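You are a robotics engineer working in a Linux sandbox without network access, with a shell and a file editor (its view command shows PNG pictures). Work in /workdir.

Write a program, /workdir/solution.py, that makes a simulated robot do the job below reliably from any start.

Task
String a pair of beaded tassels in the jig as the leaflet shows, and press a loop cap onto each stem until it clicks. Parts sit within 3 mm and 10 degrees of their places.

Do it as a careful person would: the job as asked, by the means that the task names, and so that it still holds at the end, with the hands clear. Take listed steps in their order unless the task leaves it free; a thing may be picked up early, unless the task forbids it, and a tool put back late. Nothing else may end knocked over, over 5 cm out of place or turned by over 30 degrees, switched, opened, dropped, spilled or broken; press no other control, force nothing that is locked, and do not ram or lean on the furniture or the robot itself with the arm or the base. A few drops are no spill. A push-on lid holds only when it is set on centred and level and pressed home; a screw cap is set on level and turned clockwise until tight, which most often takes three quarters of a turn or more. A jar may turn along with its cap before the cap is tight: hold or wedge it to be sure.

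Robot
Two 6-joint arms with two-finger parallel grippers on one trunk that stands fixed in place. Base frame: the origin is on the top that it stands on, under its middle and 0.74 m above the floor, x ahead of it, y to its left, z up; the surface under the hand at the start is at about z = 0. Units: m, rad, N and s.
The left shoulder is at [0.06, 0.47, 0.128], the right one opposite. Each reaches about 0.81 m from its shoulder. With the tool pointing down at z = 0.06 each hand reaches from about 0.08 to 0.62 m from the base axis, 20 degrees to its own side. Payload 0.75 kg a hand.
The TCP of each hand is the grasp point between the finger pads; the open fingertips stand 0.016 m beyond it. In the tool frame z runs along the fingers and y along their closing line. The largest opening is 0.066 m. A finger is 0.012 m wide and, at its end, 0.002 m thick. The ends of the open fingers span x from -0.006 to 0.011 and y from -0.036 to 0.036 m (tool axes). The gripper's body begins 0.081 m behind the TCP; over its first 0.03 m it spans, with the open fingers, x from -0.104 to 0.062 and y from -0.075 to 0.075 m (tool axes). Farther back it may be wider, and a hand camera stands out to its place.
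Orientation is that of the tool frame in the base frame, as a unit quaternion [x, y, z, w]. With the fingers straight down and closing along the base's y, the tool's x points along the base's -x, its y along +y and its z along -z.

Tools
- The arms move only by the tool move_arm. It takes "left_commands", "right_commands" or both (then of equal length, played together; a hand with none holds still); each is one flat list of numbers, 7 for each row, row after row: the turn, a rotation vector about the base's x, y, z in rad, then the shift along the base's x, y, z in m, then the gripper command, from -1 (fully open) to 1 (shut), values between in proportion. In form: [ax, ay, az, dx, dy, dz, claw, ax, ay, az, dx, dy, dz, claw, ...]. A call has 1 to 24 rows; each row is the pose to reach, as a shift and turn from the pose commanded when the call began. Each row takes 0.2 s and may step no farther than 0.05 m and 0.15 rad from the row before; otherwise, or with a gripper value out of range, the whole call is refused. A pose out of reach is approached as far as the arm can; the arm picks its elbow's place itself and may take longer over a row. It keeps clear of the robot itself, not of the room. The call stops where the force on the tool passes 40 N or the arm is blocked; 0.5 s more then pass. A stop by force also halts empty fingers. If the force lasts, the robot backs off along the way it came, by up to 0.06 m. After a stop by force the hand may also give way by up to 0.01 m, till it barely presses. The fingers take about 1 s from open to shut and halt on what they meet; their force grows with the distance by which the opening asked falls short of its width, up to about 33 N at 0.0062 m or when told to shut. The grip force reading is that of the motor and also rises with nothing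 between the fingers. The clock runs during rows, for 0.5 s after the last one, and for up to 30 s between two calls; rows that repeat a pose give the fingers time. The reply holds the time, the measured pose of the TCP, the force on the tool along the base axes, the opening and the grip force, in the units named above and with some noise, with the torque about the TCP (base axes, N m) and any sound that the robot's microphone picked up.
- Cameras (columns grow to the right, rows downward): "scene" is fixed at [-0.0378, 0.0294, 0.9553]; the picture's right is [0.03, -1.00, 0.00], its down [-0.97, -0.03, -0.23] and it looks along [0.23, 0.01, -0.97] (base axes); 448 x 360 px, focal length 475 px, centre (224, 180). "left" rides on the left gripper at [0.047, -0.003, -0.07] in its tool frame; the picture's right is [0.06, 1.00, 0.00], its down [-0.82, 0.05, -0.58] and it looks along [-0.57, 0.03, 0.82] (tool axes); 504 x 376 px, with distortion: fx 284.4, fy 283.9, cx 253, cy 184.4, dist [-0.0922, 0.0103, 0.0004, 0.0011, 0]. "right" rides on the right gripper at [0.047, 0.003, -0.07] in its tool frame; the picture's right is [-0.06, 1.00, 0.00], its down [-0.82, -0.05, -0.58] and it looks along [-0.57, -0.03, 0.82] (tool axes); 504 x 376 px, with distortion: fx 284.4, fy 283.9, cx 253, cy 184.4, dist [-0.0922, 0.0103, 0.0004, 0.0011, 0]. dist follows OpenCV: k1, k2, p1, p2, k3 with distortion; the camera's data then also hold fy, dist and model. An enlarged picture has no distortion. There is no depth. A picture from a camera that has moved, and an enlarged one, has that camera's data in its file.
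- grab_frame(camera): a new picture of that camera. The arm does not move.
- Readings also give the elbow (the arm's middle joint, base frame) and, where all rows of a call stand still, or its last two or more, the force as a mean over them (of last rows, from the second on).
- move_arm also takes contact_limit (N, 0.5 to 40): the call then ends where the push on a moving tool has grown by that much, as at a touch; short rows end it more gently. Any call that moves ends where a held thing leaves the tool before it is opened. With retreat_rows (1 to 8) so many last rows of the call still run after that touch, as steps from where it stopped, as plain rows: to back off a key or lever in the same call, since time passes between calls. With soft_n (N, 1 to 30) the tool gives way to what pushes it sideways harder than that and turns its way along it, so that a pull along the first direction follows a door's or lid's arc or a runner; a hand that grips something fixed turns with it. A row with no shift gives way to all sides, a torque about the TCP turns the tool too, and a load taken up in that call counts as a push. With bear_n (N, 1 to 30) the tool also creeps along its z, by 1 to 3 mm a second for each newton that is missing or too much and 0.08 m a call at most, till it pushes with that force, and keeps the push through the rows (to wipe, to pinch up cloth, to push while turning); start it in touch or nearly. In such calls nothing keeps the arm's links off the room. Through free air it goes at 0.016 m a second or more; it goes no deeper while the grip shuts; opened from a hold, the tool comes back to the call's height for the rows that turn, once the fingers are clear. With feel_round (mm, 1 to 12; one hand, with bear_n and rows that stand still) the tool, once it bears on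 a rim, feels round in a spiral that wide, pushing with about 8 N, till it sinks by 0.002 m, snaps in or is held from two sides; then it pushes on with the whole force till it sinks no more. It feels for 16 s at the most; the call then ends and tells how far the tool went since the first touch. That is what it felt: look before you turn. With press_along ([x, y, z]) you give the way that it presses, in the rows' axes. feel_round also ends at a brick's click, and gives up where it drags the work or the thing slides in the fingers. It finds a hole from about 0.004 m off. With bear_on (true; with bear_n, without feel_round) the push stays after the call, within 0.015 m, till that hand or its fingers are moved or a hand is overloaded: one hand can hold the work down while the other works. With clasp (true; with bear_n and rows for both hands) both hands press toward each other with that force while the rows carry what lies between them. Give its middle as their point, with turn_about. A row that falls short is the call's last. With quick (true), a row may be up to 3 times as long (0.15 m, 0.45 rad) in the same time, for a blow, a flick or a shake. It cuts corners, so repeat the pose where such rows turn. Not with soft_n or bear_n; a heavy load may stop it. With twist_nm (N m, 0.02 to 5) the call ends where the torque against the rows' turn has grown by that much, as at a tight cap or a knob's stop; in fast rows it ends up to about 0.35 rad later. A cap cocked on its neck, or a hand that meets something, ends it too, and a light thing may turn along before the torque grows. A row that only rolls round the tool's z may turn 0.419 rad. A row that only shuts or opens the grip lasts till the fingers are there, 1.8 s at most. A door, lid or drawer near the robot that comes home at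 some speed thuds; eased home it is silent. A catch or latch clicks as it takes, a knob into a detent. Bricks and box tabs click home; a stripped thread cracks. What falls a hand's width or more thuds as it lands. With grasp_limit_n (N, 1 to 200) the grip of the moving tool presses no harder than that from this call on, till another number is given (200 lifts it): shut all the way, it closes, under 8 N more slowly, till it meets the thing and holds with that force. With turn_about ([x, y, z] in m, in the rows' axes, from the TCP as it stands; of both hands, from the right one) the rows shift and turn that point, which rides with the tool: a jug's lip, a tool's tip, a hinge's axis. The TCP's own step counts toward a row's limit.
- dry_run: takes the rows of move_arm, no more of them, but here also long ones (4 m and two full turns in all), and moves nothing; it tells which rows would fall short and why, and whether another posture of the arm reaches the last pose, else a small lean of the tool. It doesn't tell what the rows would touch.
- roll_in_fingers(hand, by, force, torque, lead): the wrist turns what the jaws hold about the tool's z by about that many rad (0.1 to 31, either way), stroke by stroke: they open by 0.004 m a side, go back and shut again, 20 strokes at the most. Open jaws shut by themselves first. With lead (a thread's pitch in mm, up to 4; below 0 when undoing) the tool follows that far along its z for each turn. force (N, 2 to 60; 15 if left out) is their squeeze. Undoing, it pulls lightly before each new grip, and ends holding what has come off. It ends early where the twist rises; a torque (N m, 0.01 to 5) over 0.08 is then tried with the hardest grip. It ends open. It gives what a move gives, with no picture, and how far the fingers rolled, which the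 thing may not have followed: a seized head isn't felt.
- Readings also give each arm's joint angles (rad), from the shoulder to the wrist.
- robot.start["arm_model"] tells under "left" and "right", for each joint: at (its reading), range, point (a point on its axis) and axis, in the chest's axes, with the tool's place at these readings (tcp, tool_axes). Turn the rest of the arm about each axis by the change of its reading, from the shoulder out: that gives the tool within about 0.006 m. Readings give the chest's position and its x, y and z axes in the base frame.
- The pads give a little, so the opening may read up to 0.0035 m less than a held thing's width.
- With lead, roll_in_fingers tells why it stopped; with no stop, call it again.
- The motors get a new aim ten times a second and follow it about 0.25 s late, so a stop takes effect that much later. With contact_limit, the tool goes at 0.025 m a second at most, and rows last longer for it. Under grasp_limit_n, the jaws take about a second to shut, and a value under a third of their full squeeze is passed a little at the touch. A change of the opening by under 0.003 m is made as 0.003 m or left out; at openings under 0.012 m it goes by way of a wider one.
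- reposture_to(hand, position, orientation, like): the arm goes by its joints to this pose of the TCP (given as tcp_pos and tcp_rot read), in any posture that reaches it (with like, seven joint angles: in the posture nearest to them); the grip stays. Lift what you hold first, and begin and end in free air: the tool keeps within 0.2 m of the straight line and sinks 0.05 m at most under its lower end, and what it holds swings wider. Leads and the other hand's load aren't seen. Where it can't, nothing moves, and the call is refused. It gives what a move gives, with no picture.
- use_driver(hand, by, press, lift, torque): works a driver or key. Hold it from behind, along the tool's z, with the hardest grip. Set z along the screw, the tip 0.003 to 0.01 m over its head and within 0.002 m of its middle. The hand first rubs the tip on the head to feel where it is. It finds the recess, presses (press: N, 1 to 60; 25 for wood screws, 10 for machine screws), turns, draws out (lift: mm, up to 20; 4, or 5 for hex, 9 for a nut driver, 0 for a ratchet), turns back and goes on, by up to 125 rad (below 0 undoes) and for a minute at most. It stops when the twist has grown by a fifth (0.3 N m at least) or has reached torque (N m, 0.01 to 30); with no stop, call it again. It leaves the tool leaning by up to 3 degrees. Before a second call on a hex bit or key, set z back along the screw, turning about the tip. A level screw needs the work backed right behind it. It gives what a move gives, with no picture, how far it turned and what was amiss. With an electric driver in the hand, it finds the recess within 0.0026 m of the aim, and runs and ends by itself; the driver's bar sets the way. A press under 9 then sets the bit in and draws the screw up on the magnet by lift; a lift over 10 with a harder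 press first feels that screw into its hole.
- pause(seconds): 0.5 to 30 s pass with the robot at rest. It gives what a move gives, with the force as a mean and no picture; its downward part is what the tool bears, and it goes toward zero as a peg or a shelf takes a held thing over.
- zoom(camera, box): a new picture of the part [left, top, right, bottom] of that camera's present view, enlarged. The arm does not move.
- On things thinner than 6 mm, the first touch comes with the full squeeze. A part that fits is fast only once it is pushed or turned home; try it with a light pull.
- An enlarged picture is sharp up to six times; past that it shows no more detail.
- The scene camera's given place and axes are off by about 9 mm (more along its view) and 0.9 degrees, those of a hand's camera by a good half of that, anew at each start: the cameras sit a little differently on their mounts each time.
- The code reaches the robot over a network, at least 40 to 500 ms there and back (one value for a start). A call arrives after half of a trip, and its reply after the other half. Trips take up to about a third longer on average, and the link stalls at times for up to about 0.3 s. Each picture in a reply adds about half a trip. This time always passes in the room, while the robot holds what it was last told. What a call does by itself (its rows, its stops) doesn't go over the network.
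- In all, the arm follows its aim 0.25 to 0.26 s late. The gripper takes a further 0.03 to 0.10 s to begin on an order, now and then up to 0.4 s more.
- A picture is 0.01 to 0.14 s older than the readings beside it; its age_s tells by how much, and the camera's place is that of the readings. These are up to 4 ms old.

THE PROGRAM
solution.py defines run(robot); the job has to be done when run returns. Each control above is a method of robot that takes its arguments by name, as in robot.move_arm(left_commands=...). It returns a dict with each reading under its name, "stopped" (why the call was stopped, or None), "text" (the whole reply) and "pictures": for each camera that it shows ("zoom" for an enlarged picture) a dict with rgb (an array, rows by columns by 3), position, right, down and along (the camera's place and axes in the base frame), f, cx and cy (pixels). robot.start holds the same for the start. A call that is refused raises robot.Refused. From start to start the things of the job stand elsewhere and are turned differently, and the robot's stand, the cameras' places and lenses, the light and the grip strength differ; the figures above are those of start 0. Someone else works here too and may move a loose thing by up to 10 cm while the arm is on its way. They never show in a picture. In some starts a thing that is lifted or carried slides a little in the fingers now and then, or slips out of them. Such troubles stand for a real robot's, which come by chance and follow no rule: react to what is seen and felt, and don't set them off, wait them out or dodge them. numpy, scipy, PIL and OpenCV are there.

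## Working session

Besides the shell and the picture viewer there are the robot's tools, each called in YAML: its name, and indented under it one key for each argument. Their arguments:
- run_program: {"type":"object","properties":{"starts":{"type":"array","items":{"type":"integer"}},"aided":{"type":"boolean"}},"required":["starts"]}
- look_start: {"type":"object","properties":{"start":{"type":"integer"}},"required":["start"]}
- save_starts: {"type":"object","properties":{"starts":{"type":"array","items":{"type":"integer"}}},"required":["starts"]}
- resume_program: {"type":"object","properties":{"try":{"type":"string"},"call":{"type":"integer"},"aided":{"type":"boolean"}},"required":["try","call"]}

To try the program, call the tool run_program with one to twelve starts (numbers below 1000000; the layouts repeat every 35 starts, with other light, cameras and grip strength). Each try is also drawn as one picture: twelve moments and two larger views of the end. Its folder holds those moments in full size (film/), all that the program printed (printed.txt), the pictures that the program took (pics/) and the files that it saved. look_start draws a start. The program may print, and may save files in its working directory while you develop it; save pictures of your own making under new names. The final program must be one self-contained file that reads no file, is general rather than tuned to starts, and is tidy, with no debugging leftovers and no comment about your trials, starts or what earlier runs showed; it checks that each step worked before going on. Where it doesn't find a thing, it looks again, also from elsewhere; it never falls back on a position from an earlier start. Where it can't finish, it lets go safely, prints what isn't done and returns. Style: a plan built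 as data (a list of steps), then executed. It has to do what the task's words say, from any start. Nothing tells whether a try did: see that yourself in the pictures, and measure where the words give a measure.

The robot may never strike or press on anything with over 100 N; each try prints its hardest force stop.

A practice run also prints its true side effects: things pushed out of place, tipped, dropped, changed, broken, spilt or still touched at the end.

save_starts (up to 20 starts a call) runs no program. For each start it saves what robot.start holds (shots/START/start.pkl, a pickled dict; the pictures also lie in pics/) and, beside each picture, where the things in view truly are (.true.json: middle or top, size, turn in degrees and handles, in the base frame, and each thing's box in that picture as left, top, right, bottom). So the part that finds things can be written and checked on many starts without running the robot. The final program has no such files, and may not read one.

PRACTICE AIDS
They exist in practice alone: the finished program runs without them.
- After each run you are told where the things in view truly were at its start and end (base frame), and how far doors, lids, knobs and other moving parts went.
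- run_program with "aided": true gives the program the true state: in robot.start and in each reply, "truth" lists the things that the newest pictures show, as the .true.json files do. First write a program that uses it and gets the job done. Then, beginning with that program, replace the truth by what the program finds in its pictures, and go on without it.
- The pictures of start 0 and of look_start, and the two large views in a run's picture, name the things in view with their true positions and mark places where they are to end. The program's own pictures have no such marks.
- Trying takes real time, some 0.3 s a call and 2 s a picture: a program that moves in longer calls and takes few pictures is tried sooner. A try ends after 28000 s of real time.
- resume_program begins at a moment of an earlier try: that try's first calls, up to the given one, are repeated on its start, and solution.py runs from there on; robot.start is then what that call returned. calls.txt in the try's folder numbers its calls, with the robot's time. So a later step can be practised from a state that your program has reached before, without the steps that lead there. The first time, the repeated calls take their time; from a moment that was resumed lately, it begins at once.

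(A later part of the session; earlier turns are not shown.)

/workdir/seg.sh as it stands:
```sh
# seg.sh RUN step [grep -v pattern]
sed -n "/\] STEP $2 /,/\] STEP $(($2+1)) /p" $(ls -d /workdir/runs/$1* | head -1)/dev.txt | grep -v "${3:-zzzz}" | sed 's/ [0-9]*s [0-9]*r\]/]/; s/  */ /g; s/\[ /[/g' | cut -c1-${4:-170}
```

View /workdir/tmp/m.png

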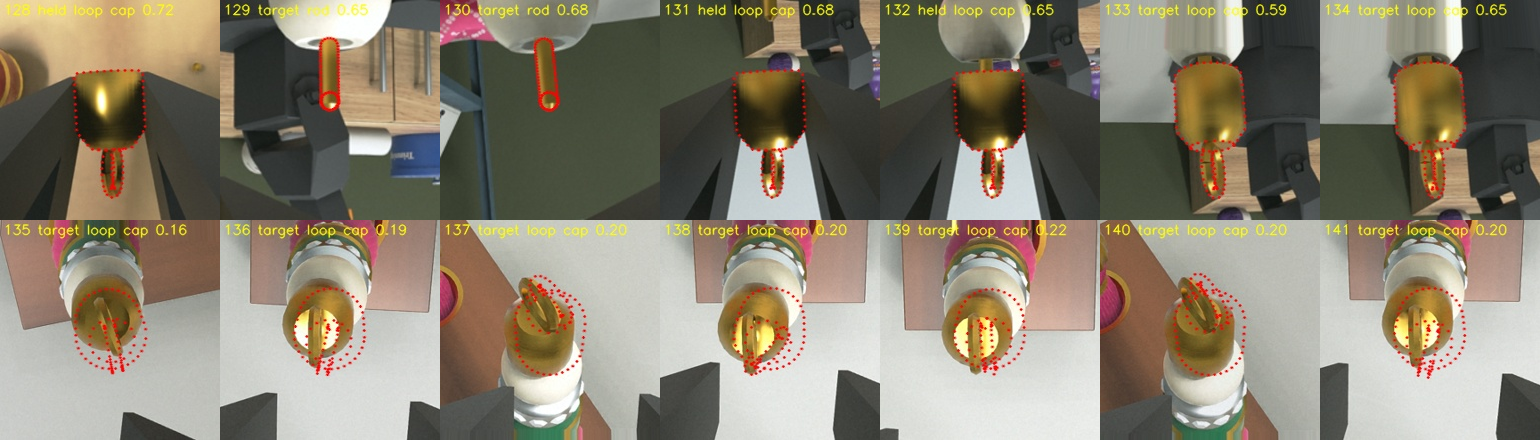

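```bash
cd /workdir && for s in 104 109 106 105 119 131 121 114; do echo == $s; grep -n 'TROUBLE\|STEP' runs/035_start$s/dev.txt | grep -B1 TROUBLE | cut -c1-110; done; sh seg.sh 035_start109 14 'stock\|pick' 150 | head -60
```

```text
== 104
150:[263 496s 1112r] STEP 7 set the stone spacer in place 0
154:[266 506s 1128r] TROUBLE a move was halted (left hand out of reach, approached as far as the arm can: row 
--
318:[521 977s 2041r] STEP 15 turn the loop and press the cap home 1
331:[543 1014s 2166r] TROUBLE the loop cap does not show on its stem
349:[611 1150s 2401r] TROUBLE the stem or its socket is not to be seen
368:[686 1308s 2677r] TROUBLE the stem or its socket is not to be seen
373:[813 1533s 3079r] TROUBLE no loop cap could be found and taken
374:[813 1533s 3079r] TROUBLE no loop cap could be found and taken
375:[813 1533s 3079r] TROUBLE no loop cap could be found and taken
== 109
301:[446 687s 1516r] STEP 15 turn the loop and press the cap home 1
314:[467 720s 1628r] TROUBLE the loop cap does not show on its stem
332:[536 857s 1902r] TROUBLE the stem or its socket is not to be seen
351:[608 1002s 2175r] TROUBLE the stem or its socket is not to be seen
368:[679 1121s 2362r] TROUBLE the stem or its socket is not to be seen
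== 106
123:[203 321s 859r] STEP 6 set the stone spacer in place 1
136:[222 350s 921r] TROUBLE the stem or its socket is not to be seen
== 105
83:[149 260s 707r] STEP 4 set the silk ball in place 0
144:[241 409s 975r] TROUBLE the silk ball does not go on
== 119
81:[147 249s 621r] STEP 4 set the silk ball in place 0
143:[250 420s 907r] TROUBLE the silk ball does not go on
== 131
97:[175 274s 751r] STEP 4 set the silk ball in place 0
159:[274 438s 1057r] TROUBLE the silk ball does not go on
221:[393 603s 1360r] TROUBLE the silk ball does not go on
== 121
83:[154 259s 674r] STEP 4 set the silk ball in place 0
105:[185 332s 807r] TROUBLE there is no way to string the silk ball as it is held
== 114
242:[370 754s 1519r] STEP 11 set the stone spacer in place 0
246:[375 773s 1546r] TROUBLE a move was halted (left hand out of reach, approached as far as the arm can: row 
[416] STEP 14 set the loop cap on 1
[418] examine loop cap #118 0.62 at [195.2 -167.9 13. ] moved [0.4 0.3 0.2] tilt 90 [] {'bell ': -4, 'loop ': 35} 1 brass
[420] examine loop cap #119 0.68 at [194.3 -167. 13.2] moved [-0.9 1. 0.3] tilt 90 [] {'bell ': -11, 'loop ': 66} 2 brass
[422] examine loop cap #120 0.63 at [195.2 -167.9 13. ] moved [0.9 -0.9 -0.2] tilt 90 [] {'loop ': 38} 3 brass
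[426] grasp miss [0.8 0.9 0.8] cost 9.8 jaws 19 tilt 25 pitch 65 spot [2. 0. 13.]
[427] shut opening 11.9 force 21.1 
[429] held loop cap #121 0.62 at [3.7 -0.1 12.5] moved [0.6 1.1 -0.9] turned 2 pitch 67 roll 0 
[431] target rod #122 0.61 at [294.1 135.5 176. ] moved [-0.2 2.5 -1.8] tilt 0 brass
[433] target rod #123 0.61 at [294.3 132.3 177.8] moved [-0.1 -0.6 0. ] tilt 0 brass
[433] crossing [294.5 132.1 178.4] [0.4]
[435] held loop cap #124 0.60 at [4. -0.1 12. ] moved [0.3 0. -0.5] turned 1 pitch 66 roll -0 
[441] hover miss [-1.4 0.2 -0.9] F [-7.2, -10.0, -1.2] op 11.9 
[442] down miss [0.2 -0.4 3.7] F [0.6, -0.4, 3.4] op 11.9 
[443] held loop cap #125 0.56 at [4. 0. 11.7] moved [0. 0.1 -0.3] turned 1 pitch 66 roll -0 
[446] target loop cap #126 0.56 at [293.9 132.3 178.1] moved [-0.6 0.2 0.1] tilt 0 loop 88 brass
[446] done [('drum', 0, 0, 135, 180), ('stone', 0, 0, 119, 0), ('pearl', 0, 0, 162, 0)]
[446] STEP 15 turn the loop and press the cap home 1
```

```bash
cd /workdir && sh seg.sh 035_start109 15 'pick' 130 | head -48; echo; sh seg.sh 035_start104 15 'pick' 130 | head -32; echo;  sh seg.sh 035_start106 6 'pick' 130 | head -22
```

```text
[446] STEP 15 turn the loop and press the cap home 1
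[447] target loop cap #127 0.56 at [293.9 132.4 178.1] moved [-0.6 0.3 0.1] tilt 0 loop 88 brass
[450] target loop cap #128 0.34 at [295.7 137.5 178.1] moved [1.9 5.1 0.1] tilt 2 loop 93 brass
[453] shut opening 1.0 force 20.7 
[454] hover miss [1.8 2. 3. ] F [2.9, -5.0, 1.8] op 1.0 
[455] down miss [-0.1 1.6 -2. ] F [-1.5, 4.4, 11.5] op 1.0 
[456] down miss [-0. 1.6 -2.2] F [-2.8, 6.5, 17.7] op 1.0 
[457] down miss [0.1 1.5 -2.3] F [1.1, -0.6, 28.0] op 1.0 
[458] down miss [-0.1 2.3 -2.5] F [-3.7, 7.7, 23.9] op 1.0 
[459] down miss [-0. 2.3 -2.7] F [0.1, 0.7, 34.7] op 1.0 
[463] target loop cap #129 0.22 at [291.4 137.4 178. ] moved [-3.1 5.3 0. ] tilt 1 loop 134 brass
[465] target loop cap #130 0.19 at [297.2 138.2 177.9] moved [2.7 6. -0. ] tilt 1 loop 171 brass
[467] target loop cap #131 0.26 at [289.3 133.8 178. ] moved [-5.2 1.7 0. ] tilt 2 loop 98 plain
[467] TROUBLE the loop cap does not show on its stem
[511] stock jig [247.9 151.4 40.4] yaw 166 off [-0.1 2.4 0. ] spare(252,253)1.0 spare(250,-72)0.9 stone(439,-70)0.7 bell (175,237)
[513] examine loop cap #132 0.75 at [175.6 243.9 14.8] moved [-0.5 0.2 -0.8] tilt 90 [('loop', 3, -5, 0, 90)] {'bell ': 2, 'loop '
[515] examine loop cap #133 0.67 at [175.5 243.1 14.9] moved [-0.1 -0.8 0.1] tilt 89 [('loop', 3, -5, 0, 90)] {'bell ': -1, 'loop 
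[517] examine loop cap #134 0.72 at [176.6 244.3 14.4] moved [1.2 1.3 -0.5] tilt 90 [('loop', 2, -6, 1, 90)] {'loop ': 35} 3 brass
[520] grasp miss [-0.8 0.8 -0.1] cost 9.0 jaws 24 tilt 16 pitch 95 spot [4. 0. 12.5]
[521] shut opening 11.9 force 20.8 
[523] held loop cap #135 0.67 at [7.3 0.1 12.4] moved [1.9 -0. 0.3] turned 1 pitch 96 roll -0 
[526] target rod #136 0.34 at [290.1 139.5 180.3] moved [-4.4 7.3 1.9] tilt 0 brass
[528] target rod #137 0.28 at [287.6 138.2 175.4] moved [-6.9 6.1 -2.9] tilt 0 plain
[530] target rod #138 0.23 at [289.7 139.3 181.3] moved [-4.8 7.1 3. ] tilt 0 plain
[532] target rod #139 0.42 at [288.5 135.6 175.4] moved [-5.9 3.5 -3. ] tilt 0 brass
[534] target rod #140 0.31 at [291.2 138.8 178.4] moved [-3.3 6.6 -0. ] tilt 0 brass
[536] target rod #141 0.19 at [302.4 130.2 179. ] moved [7.9 -1.9 0.6] tilt 0 brass
[536] TROUBLE the stem or its socket is not to be seen
[544] put down loop cap [160.3 59.9 12.4] 55.79137259385991
[585] stock jig [247.7 151.7 40.2] yaw 166 off [-0.3 2.7 0. ] spare(252,253)1.0 spare(250,-73)0.9 loop (152,57)0.6 stone(437,-72)0
[587] examine loop cap #142 0.70 at [151.4 53.2 4.1] moved [-1.1 -4.1 -0.9] tilt 90 [('loop', -4, 6, 3, 90)] {'bell ': -2, 'loop '
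[589] examine loop cap #143 0.74 at [150.4 53.5 4.3] moved [-1. 0.4 0.2] tilt 90 [('loop', -3, 6, 3, 90)] {'bell ': -3, 'loop ': 8
[591] examine loop cap #144 0.68 at [150.8 53.3 4.1] moved [0.4 -0.3 -0.1] tilt 90 [('loop', -3, 6, 3, 90)] {'loop ': 42} 3 brass
[593] grasp miss [0.3 -0.7 0. ] cost 8.1 jaws 24 tilt 0 pitch 90 spot [2. 0. 13.]
[594] shut opening 12.2 force 21.1 
[596] held loop cap #145 0.64 at [2.3 -0.1 11.7] moved [-0.1 -0.8 -0.6] turned 1 pitch 89 roll 0 
[598] target rod #146 0.28 at [287.8 131.9 178.4] moved [-6.7 -0.2 0. ] tilt 0 brass
[600] target rod #147 0.24 at [292.5 137.8 178.9] moved [-1.9 5.7 0.5] tilt 0 brass
[602] target rod #148 0.29 at [298.5 138.3 177.7] moved [4. 6.2 -0.7] tilt 0 brass
[604] target rod #149 0.28 at [300.8 137. 178.5] moved [6.3 4.9 0.1] tilt 1 brass
[606] target rod #150 0.00 at [293.7 127.5 180.8] moved [-0.8 -4.7 2.4] tilt 0 plain
[608] target rod #151 0.46 at [292.7 132.6 178.2] moved [-1.8 0.5 -0.2] tilt 0 plain
[608] TROUBLE the stem or its socket is not to be seen
[617] put down loop cap [361.2 40.1 12.1] 48.55673052248411
[658] stock jig [248. 151.5 40.6] yaw 166 off [-0. 2.5 0. ] spare(252,253)1.0 spare(250,-73)0.9 stone(437,-71)0.5 bell (339,171)0.
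[660] examine loop cap #152 0.51 at [337.6 175.7 7.3] moved [1. 1.2 -0.3] tilt 1 [] {'bell ': 8, 'loop ': 25} 1 brass
[662] examine loop cap #153 0.56 at [337.5 175.9 7.5] moved [-0.2 0.2 0.3] tilt 1 [] {'loop ': 22} 2 brass
[664] grasp miss [0.2 0.8 0.4] cost 2.6 jaws 24 tilt 25 pitch 25 spot [4. 0. 12.5]

[521] STEP 15 turn the loop and press the cap home 1
[522] target loop cap #135 0.74 at [195.9 117.6 181.2] moved [-0.7 0.5 1.2] tilt 1 loop 151 brass
[526] target loop cap #136 0.15 at [192.4 120.8 181.2] moved [-3.5 3.3 -0. ] tilt 2 loop 155 brass
[529] shut opening 0.9 force 26.8 
[530] hover miss [0.3 0.3 0.7] F [3.0, -8.2, 0.4] op 0.9 
[531] down miss [-0.1 0.5 -0.6] F [-0.1, 2.5, 11.8] op 0.9 
[532] down miss [0.6 1.6 -3.9] F [2.9, -3.8, 17.5] op 0.9 
[533] down miss [0.9 1.7 -6.2] F [1.3, -2.2, 18.9] op 0.9 
[534] down miss [1. 2. -6.5] F [1.3, 0.3, 23.4] op 0.9 
[535] down miss [1. 2.1 -6.6] F [1.3, -0.5, 26.0] op 0.9 
[539] target loop cap #137 0.20 at [191.2 122.1 180. ] moved [-5.3 5. 0. ] tilt 1 loop 28 brass
[541] target loop cap #138 0.11 at [192.5 119.8 180. ] moved [-4. 2.7 -0. ] tilt 1 loop 74 plain
[543] target loop cap #139 0.15 at [191.6 119.6 180. ] moved [-5. 2.5 -0. ] tilt 1 loop 179 plain
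[543] TROUBLE the loop cap does not show on its stem
[587] stock jig [240.9 143.6 40.1] yaw 22 off [-0.1 -1.4 0. ] spare(259,234)1.0 spare(260,-78)0.9 loop (179,254)0.9 silk (402,503)
[589] examine loop cap #140 0.66 at [179.2 254.2 13.1] moved [0.3 0. -0.2] tilt 87 [('loop', 4, 1, 2, 89)] {'bell ': -3, 'loop ': 
[591] examine loop cap #141 0.69 at [178.7 254.2 12.7] moved [-0.5 -0.1 -0.5] tilt 88 [('loop', 4, 1, 2, 89)] {'bell ': -2, 'loop 
[593] examine loop cap #142 0.69 at [179.2 254.1 12.8] moved [0.5 -0. 0.2] tilt 88 [('loop', 4, 1, 2, 89)] {'loop ': 38} 3 brass
[595] grasp miss [-0.1 -0. 0.7] cost 5.7 jaws 24 tilt 8 pitch 80 spot [4. 0. 12.5]
[596] shut opening 12.1 force 26.9 
[598] held loop cap #143 0.61 at [4.6 0. 12.5] moved [-0.5 -0.1 -0.1] turned 2 pitch 82 roll 1 
[600] target rod #144 0.37 at [197.2 116.2 177.8] moved [0.6 -0.9 -2.6] tilt 1 plain
[602] target rod #145 0.26 at [204.1 123.5 179.8] moved [7.5 6.4 -0.6] tilt 0 brass
[604] target rod #146 0.44 at [200.8 116.8 177.1] moved [4.2 -0.4 -3.3] tilt 0 plain
[606] target rod #147 0.22 at [192.7 121.7 180.4] moved [-3.9 4.6 0. ] tilt 0 brass
[609] target rod #148 0.28 at [202.6 112.9 183.4] moved [6.1 -4.2 2.9] tilt 0 brass
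[611] target rod #149 0.13 at [202.4 118.8 180.4] moved [5.8 1.7 0. ] tilt 1 plain
[611] TROUBLE the stem or its socket is not to be seen
[618] put down loop cap [259.1 41.2 11.8] 41.805274753596464
[659] stock jig [240.9 143.7 40.1] yaw 22 off [-0.1 -1.3 0. ] spare(259,234)1.0 silk (409,502)0.9 spare(258,-79)0.8 stone(159,418)
[662] examine loop cap #150 0.74 at [267.9 38.2 6.5] moved [1. -5.4 2.2] tilt 90 [('loop', 4, 8, 1, 90)] {'bell ': 2, 'loop ': 42}
[664] examine loop cap #151 0.68 at [268.2 39.2 7. ] moved [0.4 1. 0.6] tilt 90 [('loop', 4, 7, 0, 90)] {'bell ': -4, 'loop ': 77}

[203] STEP 6 set the stone spacer in place 1
[205] examine stone spacer #52 0.67 at [182.2 -247.2 12.2] moved [-1.2 -1.1 1.4] tilt 0 [('stone', 1, 2, 1, 0)] {'stone': 54, 'pea
[207] grasp miss [-0.9 -0.7 -0.4] cost 3.9 jaws 30 tilt 5 pitch -5 spot [2. 0. 13.]
[208] shut opening 16.9 force 22.9 
[210] held stone spacer #53 0.71 at [-0. -0.4 12.5] moved [-0.7 0.4 0.2] turned 1 pitch -4 roll 0 
[212] target rod #54 0.06 at [219.8 -20.7 177.3] moved [7.5 1.9 0. ] tilt 0 plain
[214] target rod #55 0.11 at [219.2 -27.7 177.3] moved [7. -5.1 0. ] tilt 1 plain
[216] target rod #56 0.26 at [204.9 -19.9 177.3] moved [-7.4 2.7 -0. ] tilt 4 plain
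[218] target rod #57 0.28 at [204.7 -27.3 177.3] moved [-7.6 -4.7 0. ] tilt 0 pink
[220] target rod #58 0.23 at [218.9 -21.1 176.8] moved [6.6 1.5 -0.5] tilt 1 plain
[222] target rod #59 0.06 at [210.2 -16.1 177.3] moved [-2.1 6.5 0. ] tilt 0 plain
[222] TROUBLE the stem or its socket is not to be seen
[230] put down stone spacer [139.5 59.4 6.8] 2.414025077004333
[270] stock jig [222.7 28.5 40.1] yaw 43 off [-12.3 7.5 0. ] spare(257,200)1.0 stone(201,-120)1.0 drum (358,-103)0.9 pearl(74,270)
[272] examine stone spacer #60 0.69 at [199.6 -120.4 13.3] moved [-1.5 -0.1 2.7] tilt 1 [] {'stone': 49, 'pearl': 20} 1 plain
[274] grasp miss [-0.1 0.1 0.5] cost 2.5 jaws 30 tilt 0 pitch 0 spot [4. 0. 12.5]
[275] shut opening 16.7 force 22.7 
[277] held stone spacer #61 0.68 at [3.2 -0.2 14. ] moved [-1.1 -0. 1.4] turned 1 pitch 1 roll -0 
[279] target rod #62 0.65 at [186.1 -5.9 178. ] moved [-0. -0.3 -0. ] tilt 0 brass
[281] target rod #63 0.69 at [185. -6.3 178. ] moved [-1.1 -0.7 0. ] tilt 0 brass
[281] crossing [186.3 -6.7 176.4] [0.4]
[283] held stone spacer #64 0.61 at [3.3 -0.2 13.8] moved [0.1 0. -0.1] turned 1 pitch 1 roll -0 
```

```bash
cd /workdir && cat calls.py | head -20; python3 calls.py 035_start102 515 530 | cut -c1-170; python3 calls.py 035_start109 444 452 | cut -c1-170;  python3 calls.py 035_start104 519 528 | cut -c1-170; cat tmp/jm.py
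```

```text
import rec,sys,glob,numpy as np
L=rec.read(glob.glob('runs/'+sys.argv[1]+'*')[0])
for i in range(int(sys.argv[2]),int(sys.argv[3])+1):
    n,k,r=L[i]
    if n!='move_arm': print(i,n); continue
    for h in('left','right'):
        if h+'_commands' in k: print(i,h,len(k[h+'_commands'])//7,r.get('clock'),r.get(h+'_tcp_pos'),'q',r.get(h+'_joint angles'),'F',r.get(h+'_contact_force'),r.get(h+'_opening'),r.get('stopped') or '',r.get('heard',''),r.get('refused',''),'|',r.get('text','').split('\n')[0][:200])
515 zoom
516 right 1 976.0 [0.2136, 0.0888, 0.1739] q [1.08, 0.384, 0.0, 1.578, 1.251, 0.74, -1.695] F [-0.5, -2.4, 2.1] 0.0232  snap  | clock: 976.0
517 right 4 977.5 [0.2135, 0.0903, 0.2044] q [1.08, 0.356, 0.0, 1.513, 1.155, 0.775, -1.557] F [-0.7, -0.1, -6.0] 0.0232    | clock: 977.5
518 zoom
519 zoom
520 right 21 984.1 [0.2694, -0.4721, 0.2781] q [0.063, -0.387, 0.0, 1.801, -0.08, 1.873, -0.564] F [7.3, 0.4, 4.4] 0.0232    | clock: 984.1
521 left 13 987.5 [0.2128, 0.0849, 0.2272] q [1.192, 0.206, 0.0, 1.307, 0.003, 1.653, -0.323] F [-5.2, 10.8, -5.3] 0.0182    | clock: 987.5
522 zoom
523 left 3 989.6 [0.2211, 0.0897, 0.2241] q [1.168, 0.195, 0.0, 1.332, 0.003, 1.632, -0.346] F [6.5, -13.4, 5.1] 0.0182    | clock: 989.6
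524 left 5 991.4 [0.2208, 0.0902, 0.2046] q [1.168, 0.187, 0.0, 1.408, 0.003, 1.555, -0.353] F [5.5, -12.9, 5.0] 0.0182    | clock: 991.4
525 left 1 992.7 [0.2206, 0.09, 0.2046] q [1.168, 0.187, 0.0, 1.41, 0.005, 1.553, -0.353] F [5.2, -13.2, 3.6] 0.001    | clock: 992.7
526 left 21 997.7 [0.2143, 0.0921, 0.205] q [1.185, 0.178, 0.0, 1.421, -0.002, 1.56, -1.599] F [2.7, -8.6, 2.8] 0.001    | clock: 997.7
527 left 1 999.5 [0.2143, 0.0921, 0.205] q [1.185, 0.178, 0.0, 1.421, -0.002, 1.56, -1.599] F [0.7, -0.5, -0.2] 0.018    | clock: 999.5
528 left 3 1000.9 [0.2142, 0.0929, 0.2327] q [1.183, 0.188, 0.0, 1.314, 0.0, 1.672, -1.609] F [-4.8, 12.3, -6.6] 0.018    | clock: 1000.9
529 zoom
530 left 10 1004.5 [0.183, 0.1054, 0.2053] q [1.604, -0.065, 0.0, 1.915, -0.808, 1.213, -1.522] F [-0.6, -11.2, 1.3] 0.018    | clock: 1004.5
444 right 1 685.9 [0.2916, 0.1296, 0.1686] q [0.967, 0.679, 0.0, 1.112, 1.155, 0.956, 1.529] F [3.2, 3.6, 2.7] 0.0231    | clock: 685.9
445 right 4 687.3 [0.2925, 0.1311, 0.1983] q [0.967, 0.668, 0.0, 1.03, 1.096, 1.004, 1.637] F [0.7, 1.9, -5.8] 0.0231    | clock: 687.3
446 zoom
447 zoom
448 right 22 693.3 [0.2937, -0.4737, 0.2833] q [0.052, -0.297, 0.0, 1.709, -0.084, 1.892, -0.627] F [8.0, 1.0, 3.6] 0.0231    | clock: 693.3
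449 left 12 696.4 [0.2931, 0.1278, 0.227] q [0.979, 0.209, 0.0, 1.304, -0.012, 1.658, -0.648] F [-5.6, 8.8, -4.1] 0.0177    | clock: 696.4
450 zoom
451 left 3 698.0 [0.2933, 0.1288, 0.2211] q [0.977, 0.204, 0.0, 1.332, -0.012, 1.634, -0.651] F [7.8, -12.5, 4.5] 0.0177    | clock: 698.0
452 left 5 699.6 [0.2949, 0.1292, 0.2033] q [0.974, 0.194, 0.0, 1.403, -0.014, 1.559, -0.654] F [7.6, -11.7, 3.0] 0.0177    | clock: 699.6
519 right 1 975.7 [0.2088, 0.1148, 0.1877] q [0.993, 0.759, 0.0, 1.216, 1.67, 1.363, -1.895] F [-1.9, -1.9, 2.7] 0.0231    | clock: 975.7
520 right 3 977.1 [0.21, 0.1157, 0.2184] q [0.993, 0.719, 0.0, 1.185, 1.658, 1.351, -1.82] F [1.6, 1.8, -5.9] 0.0231    | clock: 977.1
521 zoom
522 zoom
523 right 24 984.1 [0.2623, -0.4716, 0.2823] q [0.058, -0.415, 0.0, 1.808, -0.072, 1.885, -0.358] F [6.7, 0.4, 4.7] 0.0231    | clock: 984.1
524 right 1 985.1 [0.2618, -0.4722, 0.2822] q [0.058, -0.415, 0.0, 1.808, -0.072, 1.887, -0.356] F [4.0, -0.1, 2.6] 0.0231    | clock: 985.1
525 left 13 988.5 [0.2024, 0.1124, 0.2344] q [1.225, 0.075, 0.0, 1.459, -0.065, 1.592, 0.653] F [-2.6, 9.4, -4.2] 0.0176    | clock: 988.5
526 zoom
527 left 3 990.6 [0.2042, 0.1115, 0.2306] q [1.22, 0.063, 0.0, 1.489, -0.061, 1.55, 0.651] F [3.6, -12.1, 4.3] 0.0176    | clock: 990.6
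528 left 5 992.4 [0.2035, 0.1105, 0.21] q [1.22, 0.07, 0.0, 1.548, -0.058, 1.491, 0.646] F [0.4, -1.2, 5.2] 0.0176    | clock: 992.4
import rec,glob,sys,numpy as np
for d in sorted(sum((glob.glob(f'runs/{a}*') for a in sys.argv[1:]),[])):
    L=rec.read(d); last={}; li={}
    for i,(n,k,r) in enumerate(L):
        for t in r.get('truth',[]) if n in('start','zoom','grab_frame') else []:
            if 'jig' in t['name'] or 'board' in t['name']:
                key=t['name'][-5:]+('L' if t['centre'][1]>0.1 and 'board' in t['name'] else ''); c=np.array(t['centre'][:2]+[t['yaw']*.001])
                if key in last and (np.abs(c-last[key])>0.0025).any(): print(d[5:],key,li[key],'->',i,np.round((c-last[key])*1e3))
                last[key]=c; li[key]=i
```

```bash
cd /workdir && cat src/b_kin.py src/c_cal.py
```

```text
# ---------------------------------------------------------------- arm model

JOINTS = [0, 1, 3, 4, 5, 6]
# Errors of an arm's readings: joint zeros, base turn and shift, camera turn and shift.
ERROR_SPREAD = np.repeat([0.01, 0.04, 0.008, 0.005, 0.007, 0.004], 3)
Chain = namedtuple("Chain", "tcp tool elbow wrist axes")


class Kinematics:
    """One arm: where its motors say it is, and where that truly is."""

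    def __init__(self, start, hand):
        model = start["arm_model"][hand]
        points = np.array(model["point"])[JOINTS] + start["chest position"]
        tcp = np.add(model["tcp"], start["chest position"])
        tool = Rotation.from_matrix(np.array(model["tool_axes"]).T).as_matrix()
        self.limits = np.array(model["range"])[JOINTS]
        self.shoulder = points[1]
        forward, bone = unit(np.cross(model["axis"][1], UP)), points[2] - points[1]
        self.upper_arm = np.array([bone @ forward, 0, bone[2]]) @ about(1, model["at"][1])
        self.forearm, self.hand = norm(points[4] - points[2]), norm(tcp - points[4])
        position, axes = camera_pose(start["pictures"][hand])
        self.mount = (position - tcp) @ tool, tool.T @ axes
        self.errors = np.zeros(len(ERROR_SPREAD))

    def read_chain(self, q):
        """The arm as its motors tell it, for one posture or a stack of them."""
        links = [about(2, -q[..., 0])]
        for i, (axis, sense) in enumerate([(1, 1), (1, 1), (2, -1), (1, 1), (2, -1)], 1):
            links.append(links[-1] @ about(axis, sense * q[..., i]))
        elbow = self.shoulder + links[1] @ self.upper_arm
        wrist = elbow + links[2][..., 2] * self.forearm
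        axes = [-links[0][..., 2], links[1][..., 1], links[2][..., 1],
                -links[3][..., 2], links[4][..., 1], -links[5][..., 2]]
        return Chain(wrist + links[5][..., 2] * self.hand, links[5], elbow, wrist, np.stack(axes, -2))

    def read_posture(self, tcp, tool):
        """Inverse of read_chain, with the elbow up; out of reach, the arm is stretched."""
        x, y, z = np.moveaxis(tcp - tool[..., 2] * self.hand - self.shoulder, -1, 0)
        out, upper = np.hypot(x, y), norm(self.upper_arm)
        crook = np.arctan2(self.upper_arm[0], self.upper_arm[2])
        cosine = (out ** 2 + z ** 2 - upper ** 2 - self.forearm ** 2) / (2 * upper * self.forearm)
        bend = np.arccos(np.clip(cosine, -1, 1))
        rise = np.arctan2(out, z) - np.arctan2(self.forearm * np.sin(bend), upper + self.forearm * np.cos(bend))
        m = about(1, -rise - bend) @ about(2, -np.arctan2(y, x)) @ tool
        return np.stack([-np.arctan2(y, x), rise - crook, bend + crook,
                         -np.arctan2(m[..., 1, 2], m[..., 0, 2]), np.arccos(np.clip(m[..., 2, 2], -1, 1)),
                         -np.arctan2(m[..., 2, 1], -m[..., 2, 0])], -1)

    def base(self):
        lean = turn(self.errors[6:9])
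        return lean, self.shoulder + self.errors[9:12] - lean @ self.shoulder

    def chain(self, q):
        """The arm as it truly is."""
        (lean, shift), read = self.base(), self.read_chain(q + self.errors[:6])
        tcp, elbow, wrist = (point @ lean.T + shift for point in (read.tcp, read.elbow, read.wrist))
        return Chain(tcp, lean @ read.tool, elbow, wrist, read.axes @ lean.T)

    def posture(self, tcp, tool):
        """Joint readings that truly put the tool at a pose."""
        lean, shift = self.base()
        return self.read_posture((tcp - shift) @ lean, lean.T @ tool) - self.errors[:6]

    def carry(self, rotation, shift):
        """Expresses the arm in another frame."""
        lean = rotation @ self.base()[0]
        self.errors[9:12] = rotation @ (self.shoulder + self.errors[9:12]) + shift - self.shoulder
        self.errors[6:9] = turn_of(lean)

    def camera_in_tool(self):
        return self.mount[0] + self.errors[15:18], turn(self.errors[12:15]) @ self.mount[1]

    def camera_twists(self, q):
        """Turn and shift of the camera for a unit of each error."""
        chain, none, each = self.chain(q), np.zeros((3, 3)), np.eye(3)
        position = chain.tcp + chain.tool @ self.camera_in_tool()[0]
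        pivots = np.array([self.shoulder] * 2 + [chain.elbow] + [chain.wrist] * 3)
        return np.vstack([np.c_[chain.axes, np.cross(chain.axes, position - pivots)],
                          np.c_[each, np.cross(each, position - self.shoulder)], np.c_[none, each],
                          np.c_[chain.tool.T, none], np.c_[none, chain.tool.T]])


# ---------------------------------------------------------------- pictures

# Corners of a finger in the tool's axes, y counted outward from half the opening; the tip first.
FINGER = np.array([(8.7, 0, 15.3), (-1, 0, 16), (8.7, 1.7, 15.3), (-1, 1.7, 16), (-29, 6, -50), (22, 5, -40),
                   (-26, 26, -42), (19, 23, -32), (30, 6, -50), (30, 28, -50), (-29, 28, -55)]) * MM


def finger_points(corners, side, opening):
    return (corners + Y * opening / 2) * [1, side, 1]


def camera_pose(picture):
    axes = np.c_[picture["right"], picture["down"], picture["along"]]
    return np.array(picture["position"], float), Rotation.from_matrix(axes).as_matrix()


def sample(image, pixels):
    """Bilinear values at rows of pixels; zero outside."""
    return cv2.remap(image, pixels.astype(np.float32), None, cv2.INTER_LINEAR)


class View:
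    """A picture of a hand's camera, free of distortion, with the camera's true pose."""

    def __init__(self, picture, kinematics, opening):
        self.kinematics, self.opening = kinematics, opening
        self.rgb, self.f = np.ascontiguousarray(picture["rgb"]), float(picture["f"])
        self.centre = np.array([picture["cx"], picture["cy"]]) - 0.5
        if picture.get("dist") is not None:
            lens = self.lens()
            lens[1, 1] = picture.get("fy", self.f)
            maps = cv2.initUndistortRectifyMap(lens, np.array(picture["dist"], float), None, self.lens(),
                                               self.rgb.shape[1::-1], cv2.CV_32FC1)
            self.rgb = cv2.remap(self.rgb, *maps, cv2.INTER_CUBIC, borderMode=cv2.BORDER_REPLICATE)
        position, axes = camera_pose(picture)
        tool = axes @ kinematics.mount[1].T
        self.q = kinematics.read_posture(position - tool @ kinematics.mount[0], tool)
        self.place()

    def place(self):
        self.tcp, self.tool = self.kinematics.chain(self.q)[:2]
        position, axes = self.kinematics.camera_in_tool()
        self.position, self.axes = self.tcp + self.tool @ position, self.tool @ axes

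    def in_tool(self):
        """The same view with the tool's axes as its frame."""
        view = copy.copy(self)
        view.tcp, view.tool = np.zeros(3), np.eye(3)
        view.position, view.axes = self.kinematics.camera_in_tool()
        return view

    def lens(self):
        return np.array([[self.f, 0, self.centre[0]], [0, self.f, self.centre[1]], [0, 0, 1]])

    def depth(self, points):
        return (points - self.position) @ self.axes[:, 2]

    def pixels(self, points):
        local = (points - self.position) @ self.axes
        return self.centre + self.f * local[..., :2] / np.maximum(local[..., 2:], MM)

    def rays(self, pixels):
        flat = (np.asarray(pixels, float) - self.centre) / self.f
        return unit(np.concatenate([flat, np.ones_like(flat[..., :1])], -1) @ self.axes.T)

    def shift_rates(self, points):
        """Pixels that each point moves for a unit of shift along x, y and z."""
        local = (points - self.position) @ self.axes
        rates = self.axes.T[:2] - local[:, :2, None] / local[:, 2:, None] * self.axes[:, 2]
        return rates * self.f / local[:, 2:, None]

    def free(self, margin):
        """1 where no finger hides the picture."""
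        mask = np.ones(self.rgb.shape[:2], np.uint8)
        for side in (-1, 1):
            corners = self.pixels(self.tcp + finger_points(FINGER, side, self.opening) @ self.tool.T)
            hull = cv2.convexHull(np.round(corners).astype(np.int32))
            cv2.fillConvexPoly(mask, hull, 0)
            cv2.polylines(mask, [hull], True, 0, 1 + int(2 * margin * self.f / 0.09))
        return mask

    def shows(self, points, margin=2 * MM):
        return sample(self.free(margin), self.pixels(np.reshape(points, (1, -1, 3))))[0] > 0


# ---------------------------------------------------------------- calibration

def picture_features(view):
    grey = cv2.cvtColor(view.rgb, cv2.COLOR_RGB2GRAY)
    sift = cv2.SIFT_create(700, contrastThreshold=0.015, enable_precise_upscale=True)
    keys, codes = sift.detectAndCompute(grey, view.free(5 * MM))
    if len(keys) < 2:
        return np.zeros((0, 2)), np.zeros((0, 128), np.float32)
    return np.array([key.pt for key in keys]), np.sqrt(codes / codes.sum(1, keepdims=True))


def matched_features(views):
    """Rows of: first view, its feature, second view, its feature. Also each view's features."""
    features = [picture_features(view) for view in views]
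    matches = []
    for i, j in itertools.combinations(range(len(views)), 2):
        likeness = features[i][1] @ features[j][1].T
        if min(likeness.shape) < 2:
            continue
        best, top = likeness.argmax(1), np.partition(likeness, -2, axis=1)
        mutual = likeness.argmax(0)[best] == np.arange(len(best))
        matches += [(i, k, j, best[k])
                    for k in np.flatnonzero(mutual & (1 - top[:, -1] < 0.6 * (1 - top[:, -2])))]
    return np.array(matches), [spots for spots, _ in features]


def feature_tracks(matches, spots):
    """Joins matches into tracks; gives the track, the view and the pixel of each sighting."""
    group = {}
    for i, a, j, b in matches:
        joined = group.get((i, a), {(i, a)}) | group.get((j, b), {(j, b)})
        if len({view for view, _ in joined}) == len(joined):
            group.update(dict.fromkeys(joined, joined))
    tracks = {id(members): members for members in group.values()}.values()
    rows = np.array([(n, i, *spots[i][k]) for n, track in enumerate(tracks) for i, k in track])
    return rows[:, 0].astype(int), rows[:, 1].astype(int), rows[:, 2:]


def sum_by(index, values, count):
    total = np.zeros((count,) + values.shape[1:])
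    np.add.at(total, index, values)
    return total


def find_fingertips(views):
    """Rows of a view, a fingertip in the tool's axes and its pixel, from views of one camera."""
    grey = np.percentile([view.rgb.mean(2) for view in views], 85, axis=0).astype(np.float32)
    view, found = views[0], []
    for side in (-1, 1):
        tip = finger_points(FINGER[0], side, view.opening)
        left, top = np.round(view.pixels(view.tcp + view.tool @ tip)).astype(int) - 45
        around = grey[top:top + 90, left:left + 90]
        rows, columns = np.nonzero(around < np.percentile(around, [2, 90]).mean())
        corner = np.argmin(rows + 0.6 * side * columns)
        guess = np.float32([[[left + columns[corner], top + rows[corner]]]])
        found.append((view, tip, cv2.cornerSubPix(grey, guess, (7, 7), (-1, -1), (3, 30, 0.01))[0, 0]))
    return found


def adjust(arms, views, track, seen_in, pixel, tolerance, fingertips):
    """One step of bundle adjustment over the errors of both arms.

    Returns the points and the misfit of each sighting in pixels, both before the step."""
    count, size = track.max() + 1, len(ERROR_SPREAD)
    members = [np.flatnonzero(seen_in == i) for i in range(len(views))]
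    rays, origins = np.zeros((len(track), 3)), np.zeros((len(track), 3))
    for view, rows in zip(views, members):
        rays[rows], origins[rows] = view.rays(pixel[rows]), view.position
    off = np.eye(3) - rays[:, :, None] * rays[:, None, :]
    points = np.linalg.solve(sum_by(track, off, count) + 1e-9 * np.eye(3),
                             sum_by(track, off @ origins[..., None], count))[..., 0]
    misfit, by_point = np.zeros((len(track), 2)), np.zeros((len(track), 2, 3))
    by_error = np.zeros((len(track), 2, 2 * size))
    for view, rows in zip(views, members):
        seen = points[track[rows]]
        ahead = (view.depth(seen) > 0.1) & (view.depth(seen) < 1.0)
        misfit[rows] = np.where(ahead[:, None], view.pixels(seen) - pixel[rows], 1e3)
        by_point[rows] = view.shift_rates(seen) * ahead[:, None, None]
        twists = view.kinematics.camera_twists(view.q)
        motion = np.cross(twists[:, :3], (seen - view.position)[:, None]) + twists[:, 3:]
        first = arms.index(view.kinematics) * size
        by_error[rows, :, first:first + size] = -by_point[rows] @ motion.transpose(0, 2, 1)
    worst = np.zeros(count)
    np.maximum.at(worst, track, norm(misfit))
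    weight = (1 / (1 + (worst[track] / tolerance) ** 2) / max(0.5, tolerance / 2))[:, None, None]
    by_point, by_error = by_point * weight, by_error * weight
    weighted, transposed = misfit[..., None] * weight, by_point.transpose(0, 2, 1)
    loose = np.linalg.inv(sum_by(track, transposed @ by_point, count) + np.eye(3))
    by_error -= by_point @ (loose @ sum_by(track, transposed @ by_error, count))[track]
    rows, values = [by_error.reshape(-1, 2 * size)], [weighted.ravel()]
    for n, arm in enumerate(arms):
        block = np.eye(2 * size)[n * size:(n + 1) * size]
        rows.append(block / ERROR_SPREAD[:, None])
        values.append(arm.errors / ERROR_SPREAD)
    for view, in_tool, found in fingertips:
        tip = (view.tcp + view.tool @ in_tool)[None]
        twists = view.kinematics.camera_twists(view.q)[12:18]
        motion = np.cross(twists[:, :3], tip - view.position) + twists[:, 3:]
        first = arms.index(view.kinematics) * size + 12
        rows.append(np.zeros((2, 2 * size)))
        rows[-1][:, first:first + 6] = -3 * view.shift_rates(tip)[0] @ motion.T
        values.append(3 * (view.pixels(tip)[0] - found))
    rows, values = np.vstack(rows), np.concatenate(values)
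    step = np.linalg.solve(rows.T @ rows, -rows.T @ values)
    for n, arm in enumerate(arms):
        arm.errors += step[n * size:(n + 1) * size]
    for view in views:
        view.place()
    return points, norm(misfit)


def calibrate(arms, views):
    """Finds the errors of the arms' readings from features that several views share.

    Returns the features' places and how many sightings of each arm agree with the result."""
    fingertips = [tip for arm in arms for tip in find_fingertips([v for v in views if v.kinematics is arm])]
    matches, spots = matched_features(views)
    track, seen_in = np.repeat(np.arange(len(matches)), 2), matches[:, [0, 2]].ravel()
    pixel = np.array([spots[i][k] for i, k in matches.reshape(-1, 2)])
    for tolerance in (20, 12, 8, 5, 3, 2, 1.5, 1):
        _, misfit = adjust(arms, views, track, seen_in, pixel, tolerance, fingertips)
    track, seen_in, pixel = feature_tracks(matches[misfit.reshape(-1, 2).max(1) < 1.5], spots)
    for tolerance in (2, 1, 0.8, 0.8, 0.8):
        points, misfit = adjust(arms, views, track, seen_in, pixel, tolerance, fingertips)
    good = misfit < 1
    agreeing = [sum(good[seen_in == i].sum() for i, view in enumerate(views) if view.kinematics is arm)
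                for arm in arms]
    return points[np.bincount(track, good) >= 3], agreeing
```

```bash
cd /workdir && cat t_err.py vw.py rec.py; cat t_cal.py | head -40; python3 tmp/jm.py 035
```

```text
from t_rod import *
np.set_printoptions(precision=1,suppress=True)
rows=[]
for d in sorted(sum((glob.glob(f'runs/{a}*') for a in sys.argv[1:]),[])):
    V=views(d); step=-1; L=open(d+'/dev.txt').read().splitlines()
    for i,l in enumerate(L):
        m=re.search(r'\] STEP (\d+)',l)
        if m: step=int(m[1])
        m=re.search(r'crossing \[(.*?)\]',l)
        if m: tip=np.array(m[1].split(),float)
        if '] hover' in l and 'held' in L[i-1] and step>=2 and 'down' in L[i+1]:
            n=int(re.search(r'#(\d+)',L[i-1])[1]); _,tag,nm,f,v,g,T,_=V[n]
            tcp,tool=v.kinematics.chain(v.q)[:2]; mine=(tcp+tool@f[0])*1e3
            C=np.array([t['centre'] for t in T])*1e3
            k=[j for j in range(len(T)) if C[j,2]>180 and norm((C[j]-mine)[:2])<12]
            st=[j for j in range(len(T)) if C[j,2]<170 and norm((C[j]-tip)[:2])<9 and 'jig' not in T[j]['name']]
            if not k or not st: continue
            e=(C[k[0]]-mine)[:2]-(C[st].mean(0)-tip)[:2]
            miss=np.array(re.search(r'miss \[(.*?)\]',L[i+1])[1].split(),float); hm=np.array(re.search(r'miss \[(.*?)\]',l)[1].split(),float)
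            sh=v.kinematics.shoulder; r=unit((mine/1e3-sh)[:2]); t=np.array([-r[1],r[0]])
            rows.append((d[9:],step,nm,miss[2]>5.3,e@r,e@t,tip[2]-178,mine[2]-C[k[0],2],v.q[2],hm[:2]@r,hm[:2]@t,miss[:2]@r,miss[:2]@t,e@tool[:2,0],e@tool[:2,1]))
A=np.array([r[3:] for r in rows],float); ok=A[:,0]==0
print(len(A),'fail',(~ok).sum()); print('mean ok',A[ok].mean(0),'\nsd ok',A[ok].std(0))
for r in rows:
    if r[3] or np.hypot(r[4],r[5])>1.8: print(*r[:4],np.array(r[4:]))
print('elbow',np.histogram(A[:,5],[0,.6,.7,.8,.9,1,1.2,1.5,3])[0],np.histogram(A[~ok,5],[0,.6,.7,.8,.9,1,1.2,1.5,3])[0])
print('       radial tang tipz myz-truez  ex ey')
for key in (2,0):
    for k in sorted({r[key] for r in rows}):
        B=np.array([r[3:] for r in rows if r[key]==k],float); print(k.ljust(13),len(B),int(B[:,0].sum()),B[:,[1,2,3,4,10,11]].mean(0),B[:,[1,2,3,4,10,11]].std(0))
from sv import *
def read_views(run):
    import glob
    f=open(glob.glob(f'runs/{run}*')[0]+'/views.pkl','rb'); out=[]
    while True:
        try: n,tag,nm,ft,v,g,T,off=pickle.load(f)
        except EOFError: return out
        v.rgb=cv2.imdecode(v.rgb,1); out.append((n,tag,nm,Fit(*ft),v,Pose(*g[:2]),T,off))
"""development only: records calls for replay"""
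import pickle,cv2,numpy as np,time
def pack(r):
    r=dict(r)
    if 'pictures' in r: r['pictures']={k:{**v,'rgb':cv2.imencode('.png',v['rgb'],[cv2.IMWRITE_PNG_COMPRESSION,1])[1]} for k,v in r['pictures'].items()}
    return r
def unpack(r):
    r=dict(r)
    if 'pictures' in r: r['pictures']={k:{**v,'rgb':cv2.imdecode(v['rgb'],1)} for k,v in r['pictures'].items()}
    return r
class Rec:
    def __init__(s,robot):
        s._r=robot; s.start=robot.start; s.Refused=robot.Refused; s.f=open('log.pkl','wb'); s.n=0; s.clock=0; s.truth={}; s.put(('start',{},pack(robot.start)))
    def put(s,x): pickle.dump(x,s.f); s.f.flush()
    def __getattr__(s,name):
        def call(**kw):
            try: r=getattr(s._r,name)(**kw)
            except s.Refused as e:
                s.put((name,kw,{'refused':str(e)})); raise
            s.n+=1; s.clock=r.get('clock',s.clock); s.last=r; s.put((name,kw,pack(r))); return r
        return call
def read(run):
    out=[]; f=open(run+'/log.pkl','rb')
    while True:
        try: out.append(pickle.load(f))
        except Exception: return out
class End(BaseException): pass
class Replay:
    class Refused(Exception): pass
    def __init__(s,run): s.L=read(run); s.start=unpack(s.L[0][2]); s.i=0; s.n=0; s.clock=0
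    def __getattr__(s,name):
        def call(**kw):
            s.i+=1
            if s.i>=len(s.L) or s.L[s.i][0]!=name: raise End(f'replay ends at {s.i}: {name}')
            r=s.L[s.i][2]
            if 'refused' in r: raise s.Refused(r['refused'])
            s.n+=1; s.clock=r.get('clock',s.clock); s.last=r; return unpack(r)
        return call
import pickle,sys,time
from load import load
S=load(); from sol import *
np.set_printoptions(precision=2,suppress=True,linewidth=220)
run=sys.argv[1]; n=run.split('start')[1]
st=pickle.load(open(f'shots/{n}/start.pkl','rb')); _,L=pickle.load(open(run+'/log.pkl','rb'))
pics=[e for e in L if e[0]=='pic']
def mk(K,e): return View(e[3],K[e[1]],np.array(e[4][e[1]+'_joint angles'])[JOINTS],0.066)
K={h:Kinematics(st,h) for h in HANDS}; V=[mk(K,e) for e in pics]
M={h:cv2.dilate((np.percentile([v.rgb.max(2) for v in V if v.kinematics is K[h]],80,axis=0)<110).astype(np.uint8),np.ones((13,13)))>0 for h in HANDS}
S.finger_mask=lambda v,m: M['left' if v.kinematics.shoulder[1]>0 else 'right']
t=time.time(); P,ag=calibrate(list(K.values()),V); print(time.time()-t,len(P),ag)
for h in HANDS: e=K[h].errors; print(h,np.degrees(e[:9]),e[9:12]*1e3,np.degrees(e[12:15]),e[15:18]*1e3,np.degrees(e[18:]))
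pickle.dump((P,{h:K[h].errors for h in K}),open(run+'/cal.pkl','wb'))
for s in range(4):
    K2={h:Kinematics(st,h) for h in HANDS}; V2=[mk(K2,e) for e in pics[s::4]]
    t=time.time(); P2,ag=calibrate(list(K2.values()),V2); t=time.time()-t
    a=np.array([v.position+v.axes[:,2]*d for v in V for d in (0.1,0.3)]); b=np.array([v.position+v.axes[:,2]*d for v in [mk(K2,e) for e in pics] for d in (0.1,0.3)])
    R=Rotation.align_vectors(a-a.mean(0),b-b.mean(0))[0]; r=norm(R.apply(b-b.mean(0))-(a-a.mean(0)))*1e3
    print('%.1fs'%t,len(P2),ag,'rms',r[0::2].mean().round(2),r[1::2].mean().round(2),'max',r.max().round(2),'mount xy',[(K2[h].errors-K[h].errors)[15:18]*1e3 for h in HANDS])
035_start104 l jig 609 -> 611 [ 1. -3.  0.]
035_start104 l jig 611 -> 622 [-1.  3.  0.]
035_start104 l jig 684 -> 686 [-22. -25.   1.]
035_start104 l jig 686 -> 697 [ 1.  3. -1.]
035_start106 l jig 210 -> 212 [-16.   8. -13.]
```

```bash
cd /workdir && python3 calls.py 035_start106 207 213 | cut -c1-200; ls runs/035_start106 | grep -v '^d[0-9]\|state'; sed -n 208,214p runs/035_start106/calls.txt | cut -c1-200; cat t_moved.py; python3 t_moved.py 035 | head -20
```

```text
207 right 5 334.6 [0.1834, -0.2487, 0.0256] q [1.112, -0.113, 0.0, 2.45, -0.094, 0.749, 0.422] F [1.7, 2.0, 3.6] 0.0295    | clock: 334.6
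208 right 1 335.5 [0.1828, -0.2483, 0.0252] q [1.112, -0.113, 0.0, 2.452, -0.087, 0.745, 0.405] F [1.6, 3.7, 5.5] 0.0169    | clock: 335.5
209 right 4 336.9 [0.1837, -0.2478, 0.0587] q [1.112, -0.209, 0.0, 2.409, -0.08, 0.867, 0.394] F [0.9, -0.2, -7.5] 0.0169    | clock: 336.9
210 zoom
211 right 10 340.6 [0.1923, 0.0221, 0.1874] q [1.337, 0.543, 0.0, 0.92, -0.073, 1.653, 0.422] F [-4.2, -15.7, -5.9] 0.0169    | clock: 340.6
212 zoom
213 right 4 342.5 [0.2677, -0.0465, 0.2025] q [1.138, 0.367, 0.0, 1.155, -0.056, 1.576, 0.218] F [8.9, 16.4, 5.1] 0.0169    | clock: 342.5
calls.txt
dev.txt
film
film.png
log.pkl
pics
printed.txt
solution.py
views.pkl
208 335.5 s move_arm
209 336.9 s move_arm
210 336.9 s zoom
211 340.6 s move_arm
212 340.6 s zoom
213 342.5 s move_arm
214 342.5 s zoom
"""things that turned up in a new place on the table"""
import rec,glob,sys,numpy as np
for d in sorted(sum((glob.glob(f'runs/{a}*') for a in sys.argv[1:]),[])):
    L=rec.read(d); seen={}; steps=[]
    for i,(n,k,r) in enumerate(L):
        for t in r.get('truth',[]) if n in('start','zoom','grab_frame') else []:
            if 'centre' not in t: continue
            c=np.array(t['centre']); old=seen.setdefault(t['name'],[])
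            if c[2]>0.032 and 'tassel' not in t['name'] or 'pink tassel'==t['name'] and c[2]>0.093: continue
            if all(np.linalg.norm((c-o)[:2])>0.008 for o in old):
                if i>40: print(d[5:],i,t['name'],c,'tilt',t.get('tilt'),'nearest earlier',min([round(np.linalg.norm(c-o)*1e3) for o in old],default=None))
                old.append(c)
035_start102 87 pink tassel [ 0.188 -0.023  0.082] tilt 0 nearest earlier 233
035_start104 82 pink tassel [0.216 0.007 0.082] tilt 0 nearest earlier 210
035_start104 185 green drum bead [0.193 0.347 0.019] tilt 0 nearest earlier 15
035_start104 185 pearl bead [0.252 0.295 0.015] tilt 0 nearest earlier 10
035_start104 185 brass loop cap [0.183 0.26  0.015] tilt 89 nearest earlier 14
035_start104 622 brass loop cap [0.272 0.048 0.007] tilt 90 nearest earlier 161
035_start104 686 tassel jig [0.219 0.12  0.03 ] tilt 10 nearest earlier 34
035_start104 697 brass loop cap [0.129 0.036 0.006] tilt 90 nearest earlier 144
035_start105 42 bead board [0.253 0.255 0.008] tilt 0 nearest earlier None
035_start105 70 bead board [ 0.253 -0.175  0.008] tilt 0 nearest earlier 430
035_start105 81 tassel leaflet [0.495 0.085 0.133] tilt 0 nearest earlier None
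035_start105 166 pink silk ball [0.202 0.096 0.013] tilt 81 nearest earlier 175
035_start106 42 bead board [0.253 0.255 0.008] tilt 0 nearest earlier None
035_start106 50 brass loop cap [0.188 0.159 0.007] tilt 90 nearest earlier 33
035_start106 52 tassel leaflet [ 0.476 -0.016  0.133] tilt 0 nearest earlier None
035_start106 67 bead board [ 0.253 -0.175  0.008] tilt 0 nearest earlier 430
035_start106 212 tassel jig [0.219 0.029 0.021] tilt 0 nearest earlier 18
035_start106 234 stone spacer [0.135 0.056 0.005] tilt 0 nearest earlier 186
035_start106 298 stone spacer [0.112 0.22  0.005] tilt 0 nearest earlier 76
035_start106 521 yellow t-shirt [ 0.322 -0.444  0.009] tilt None nearest earlier None
```

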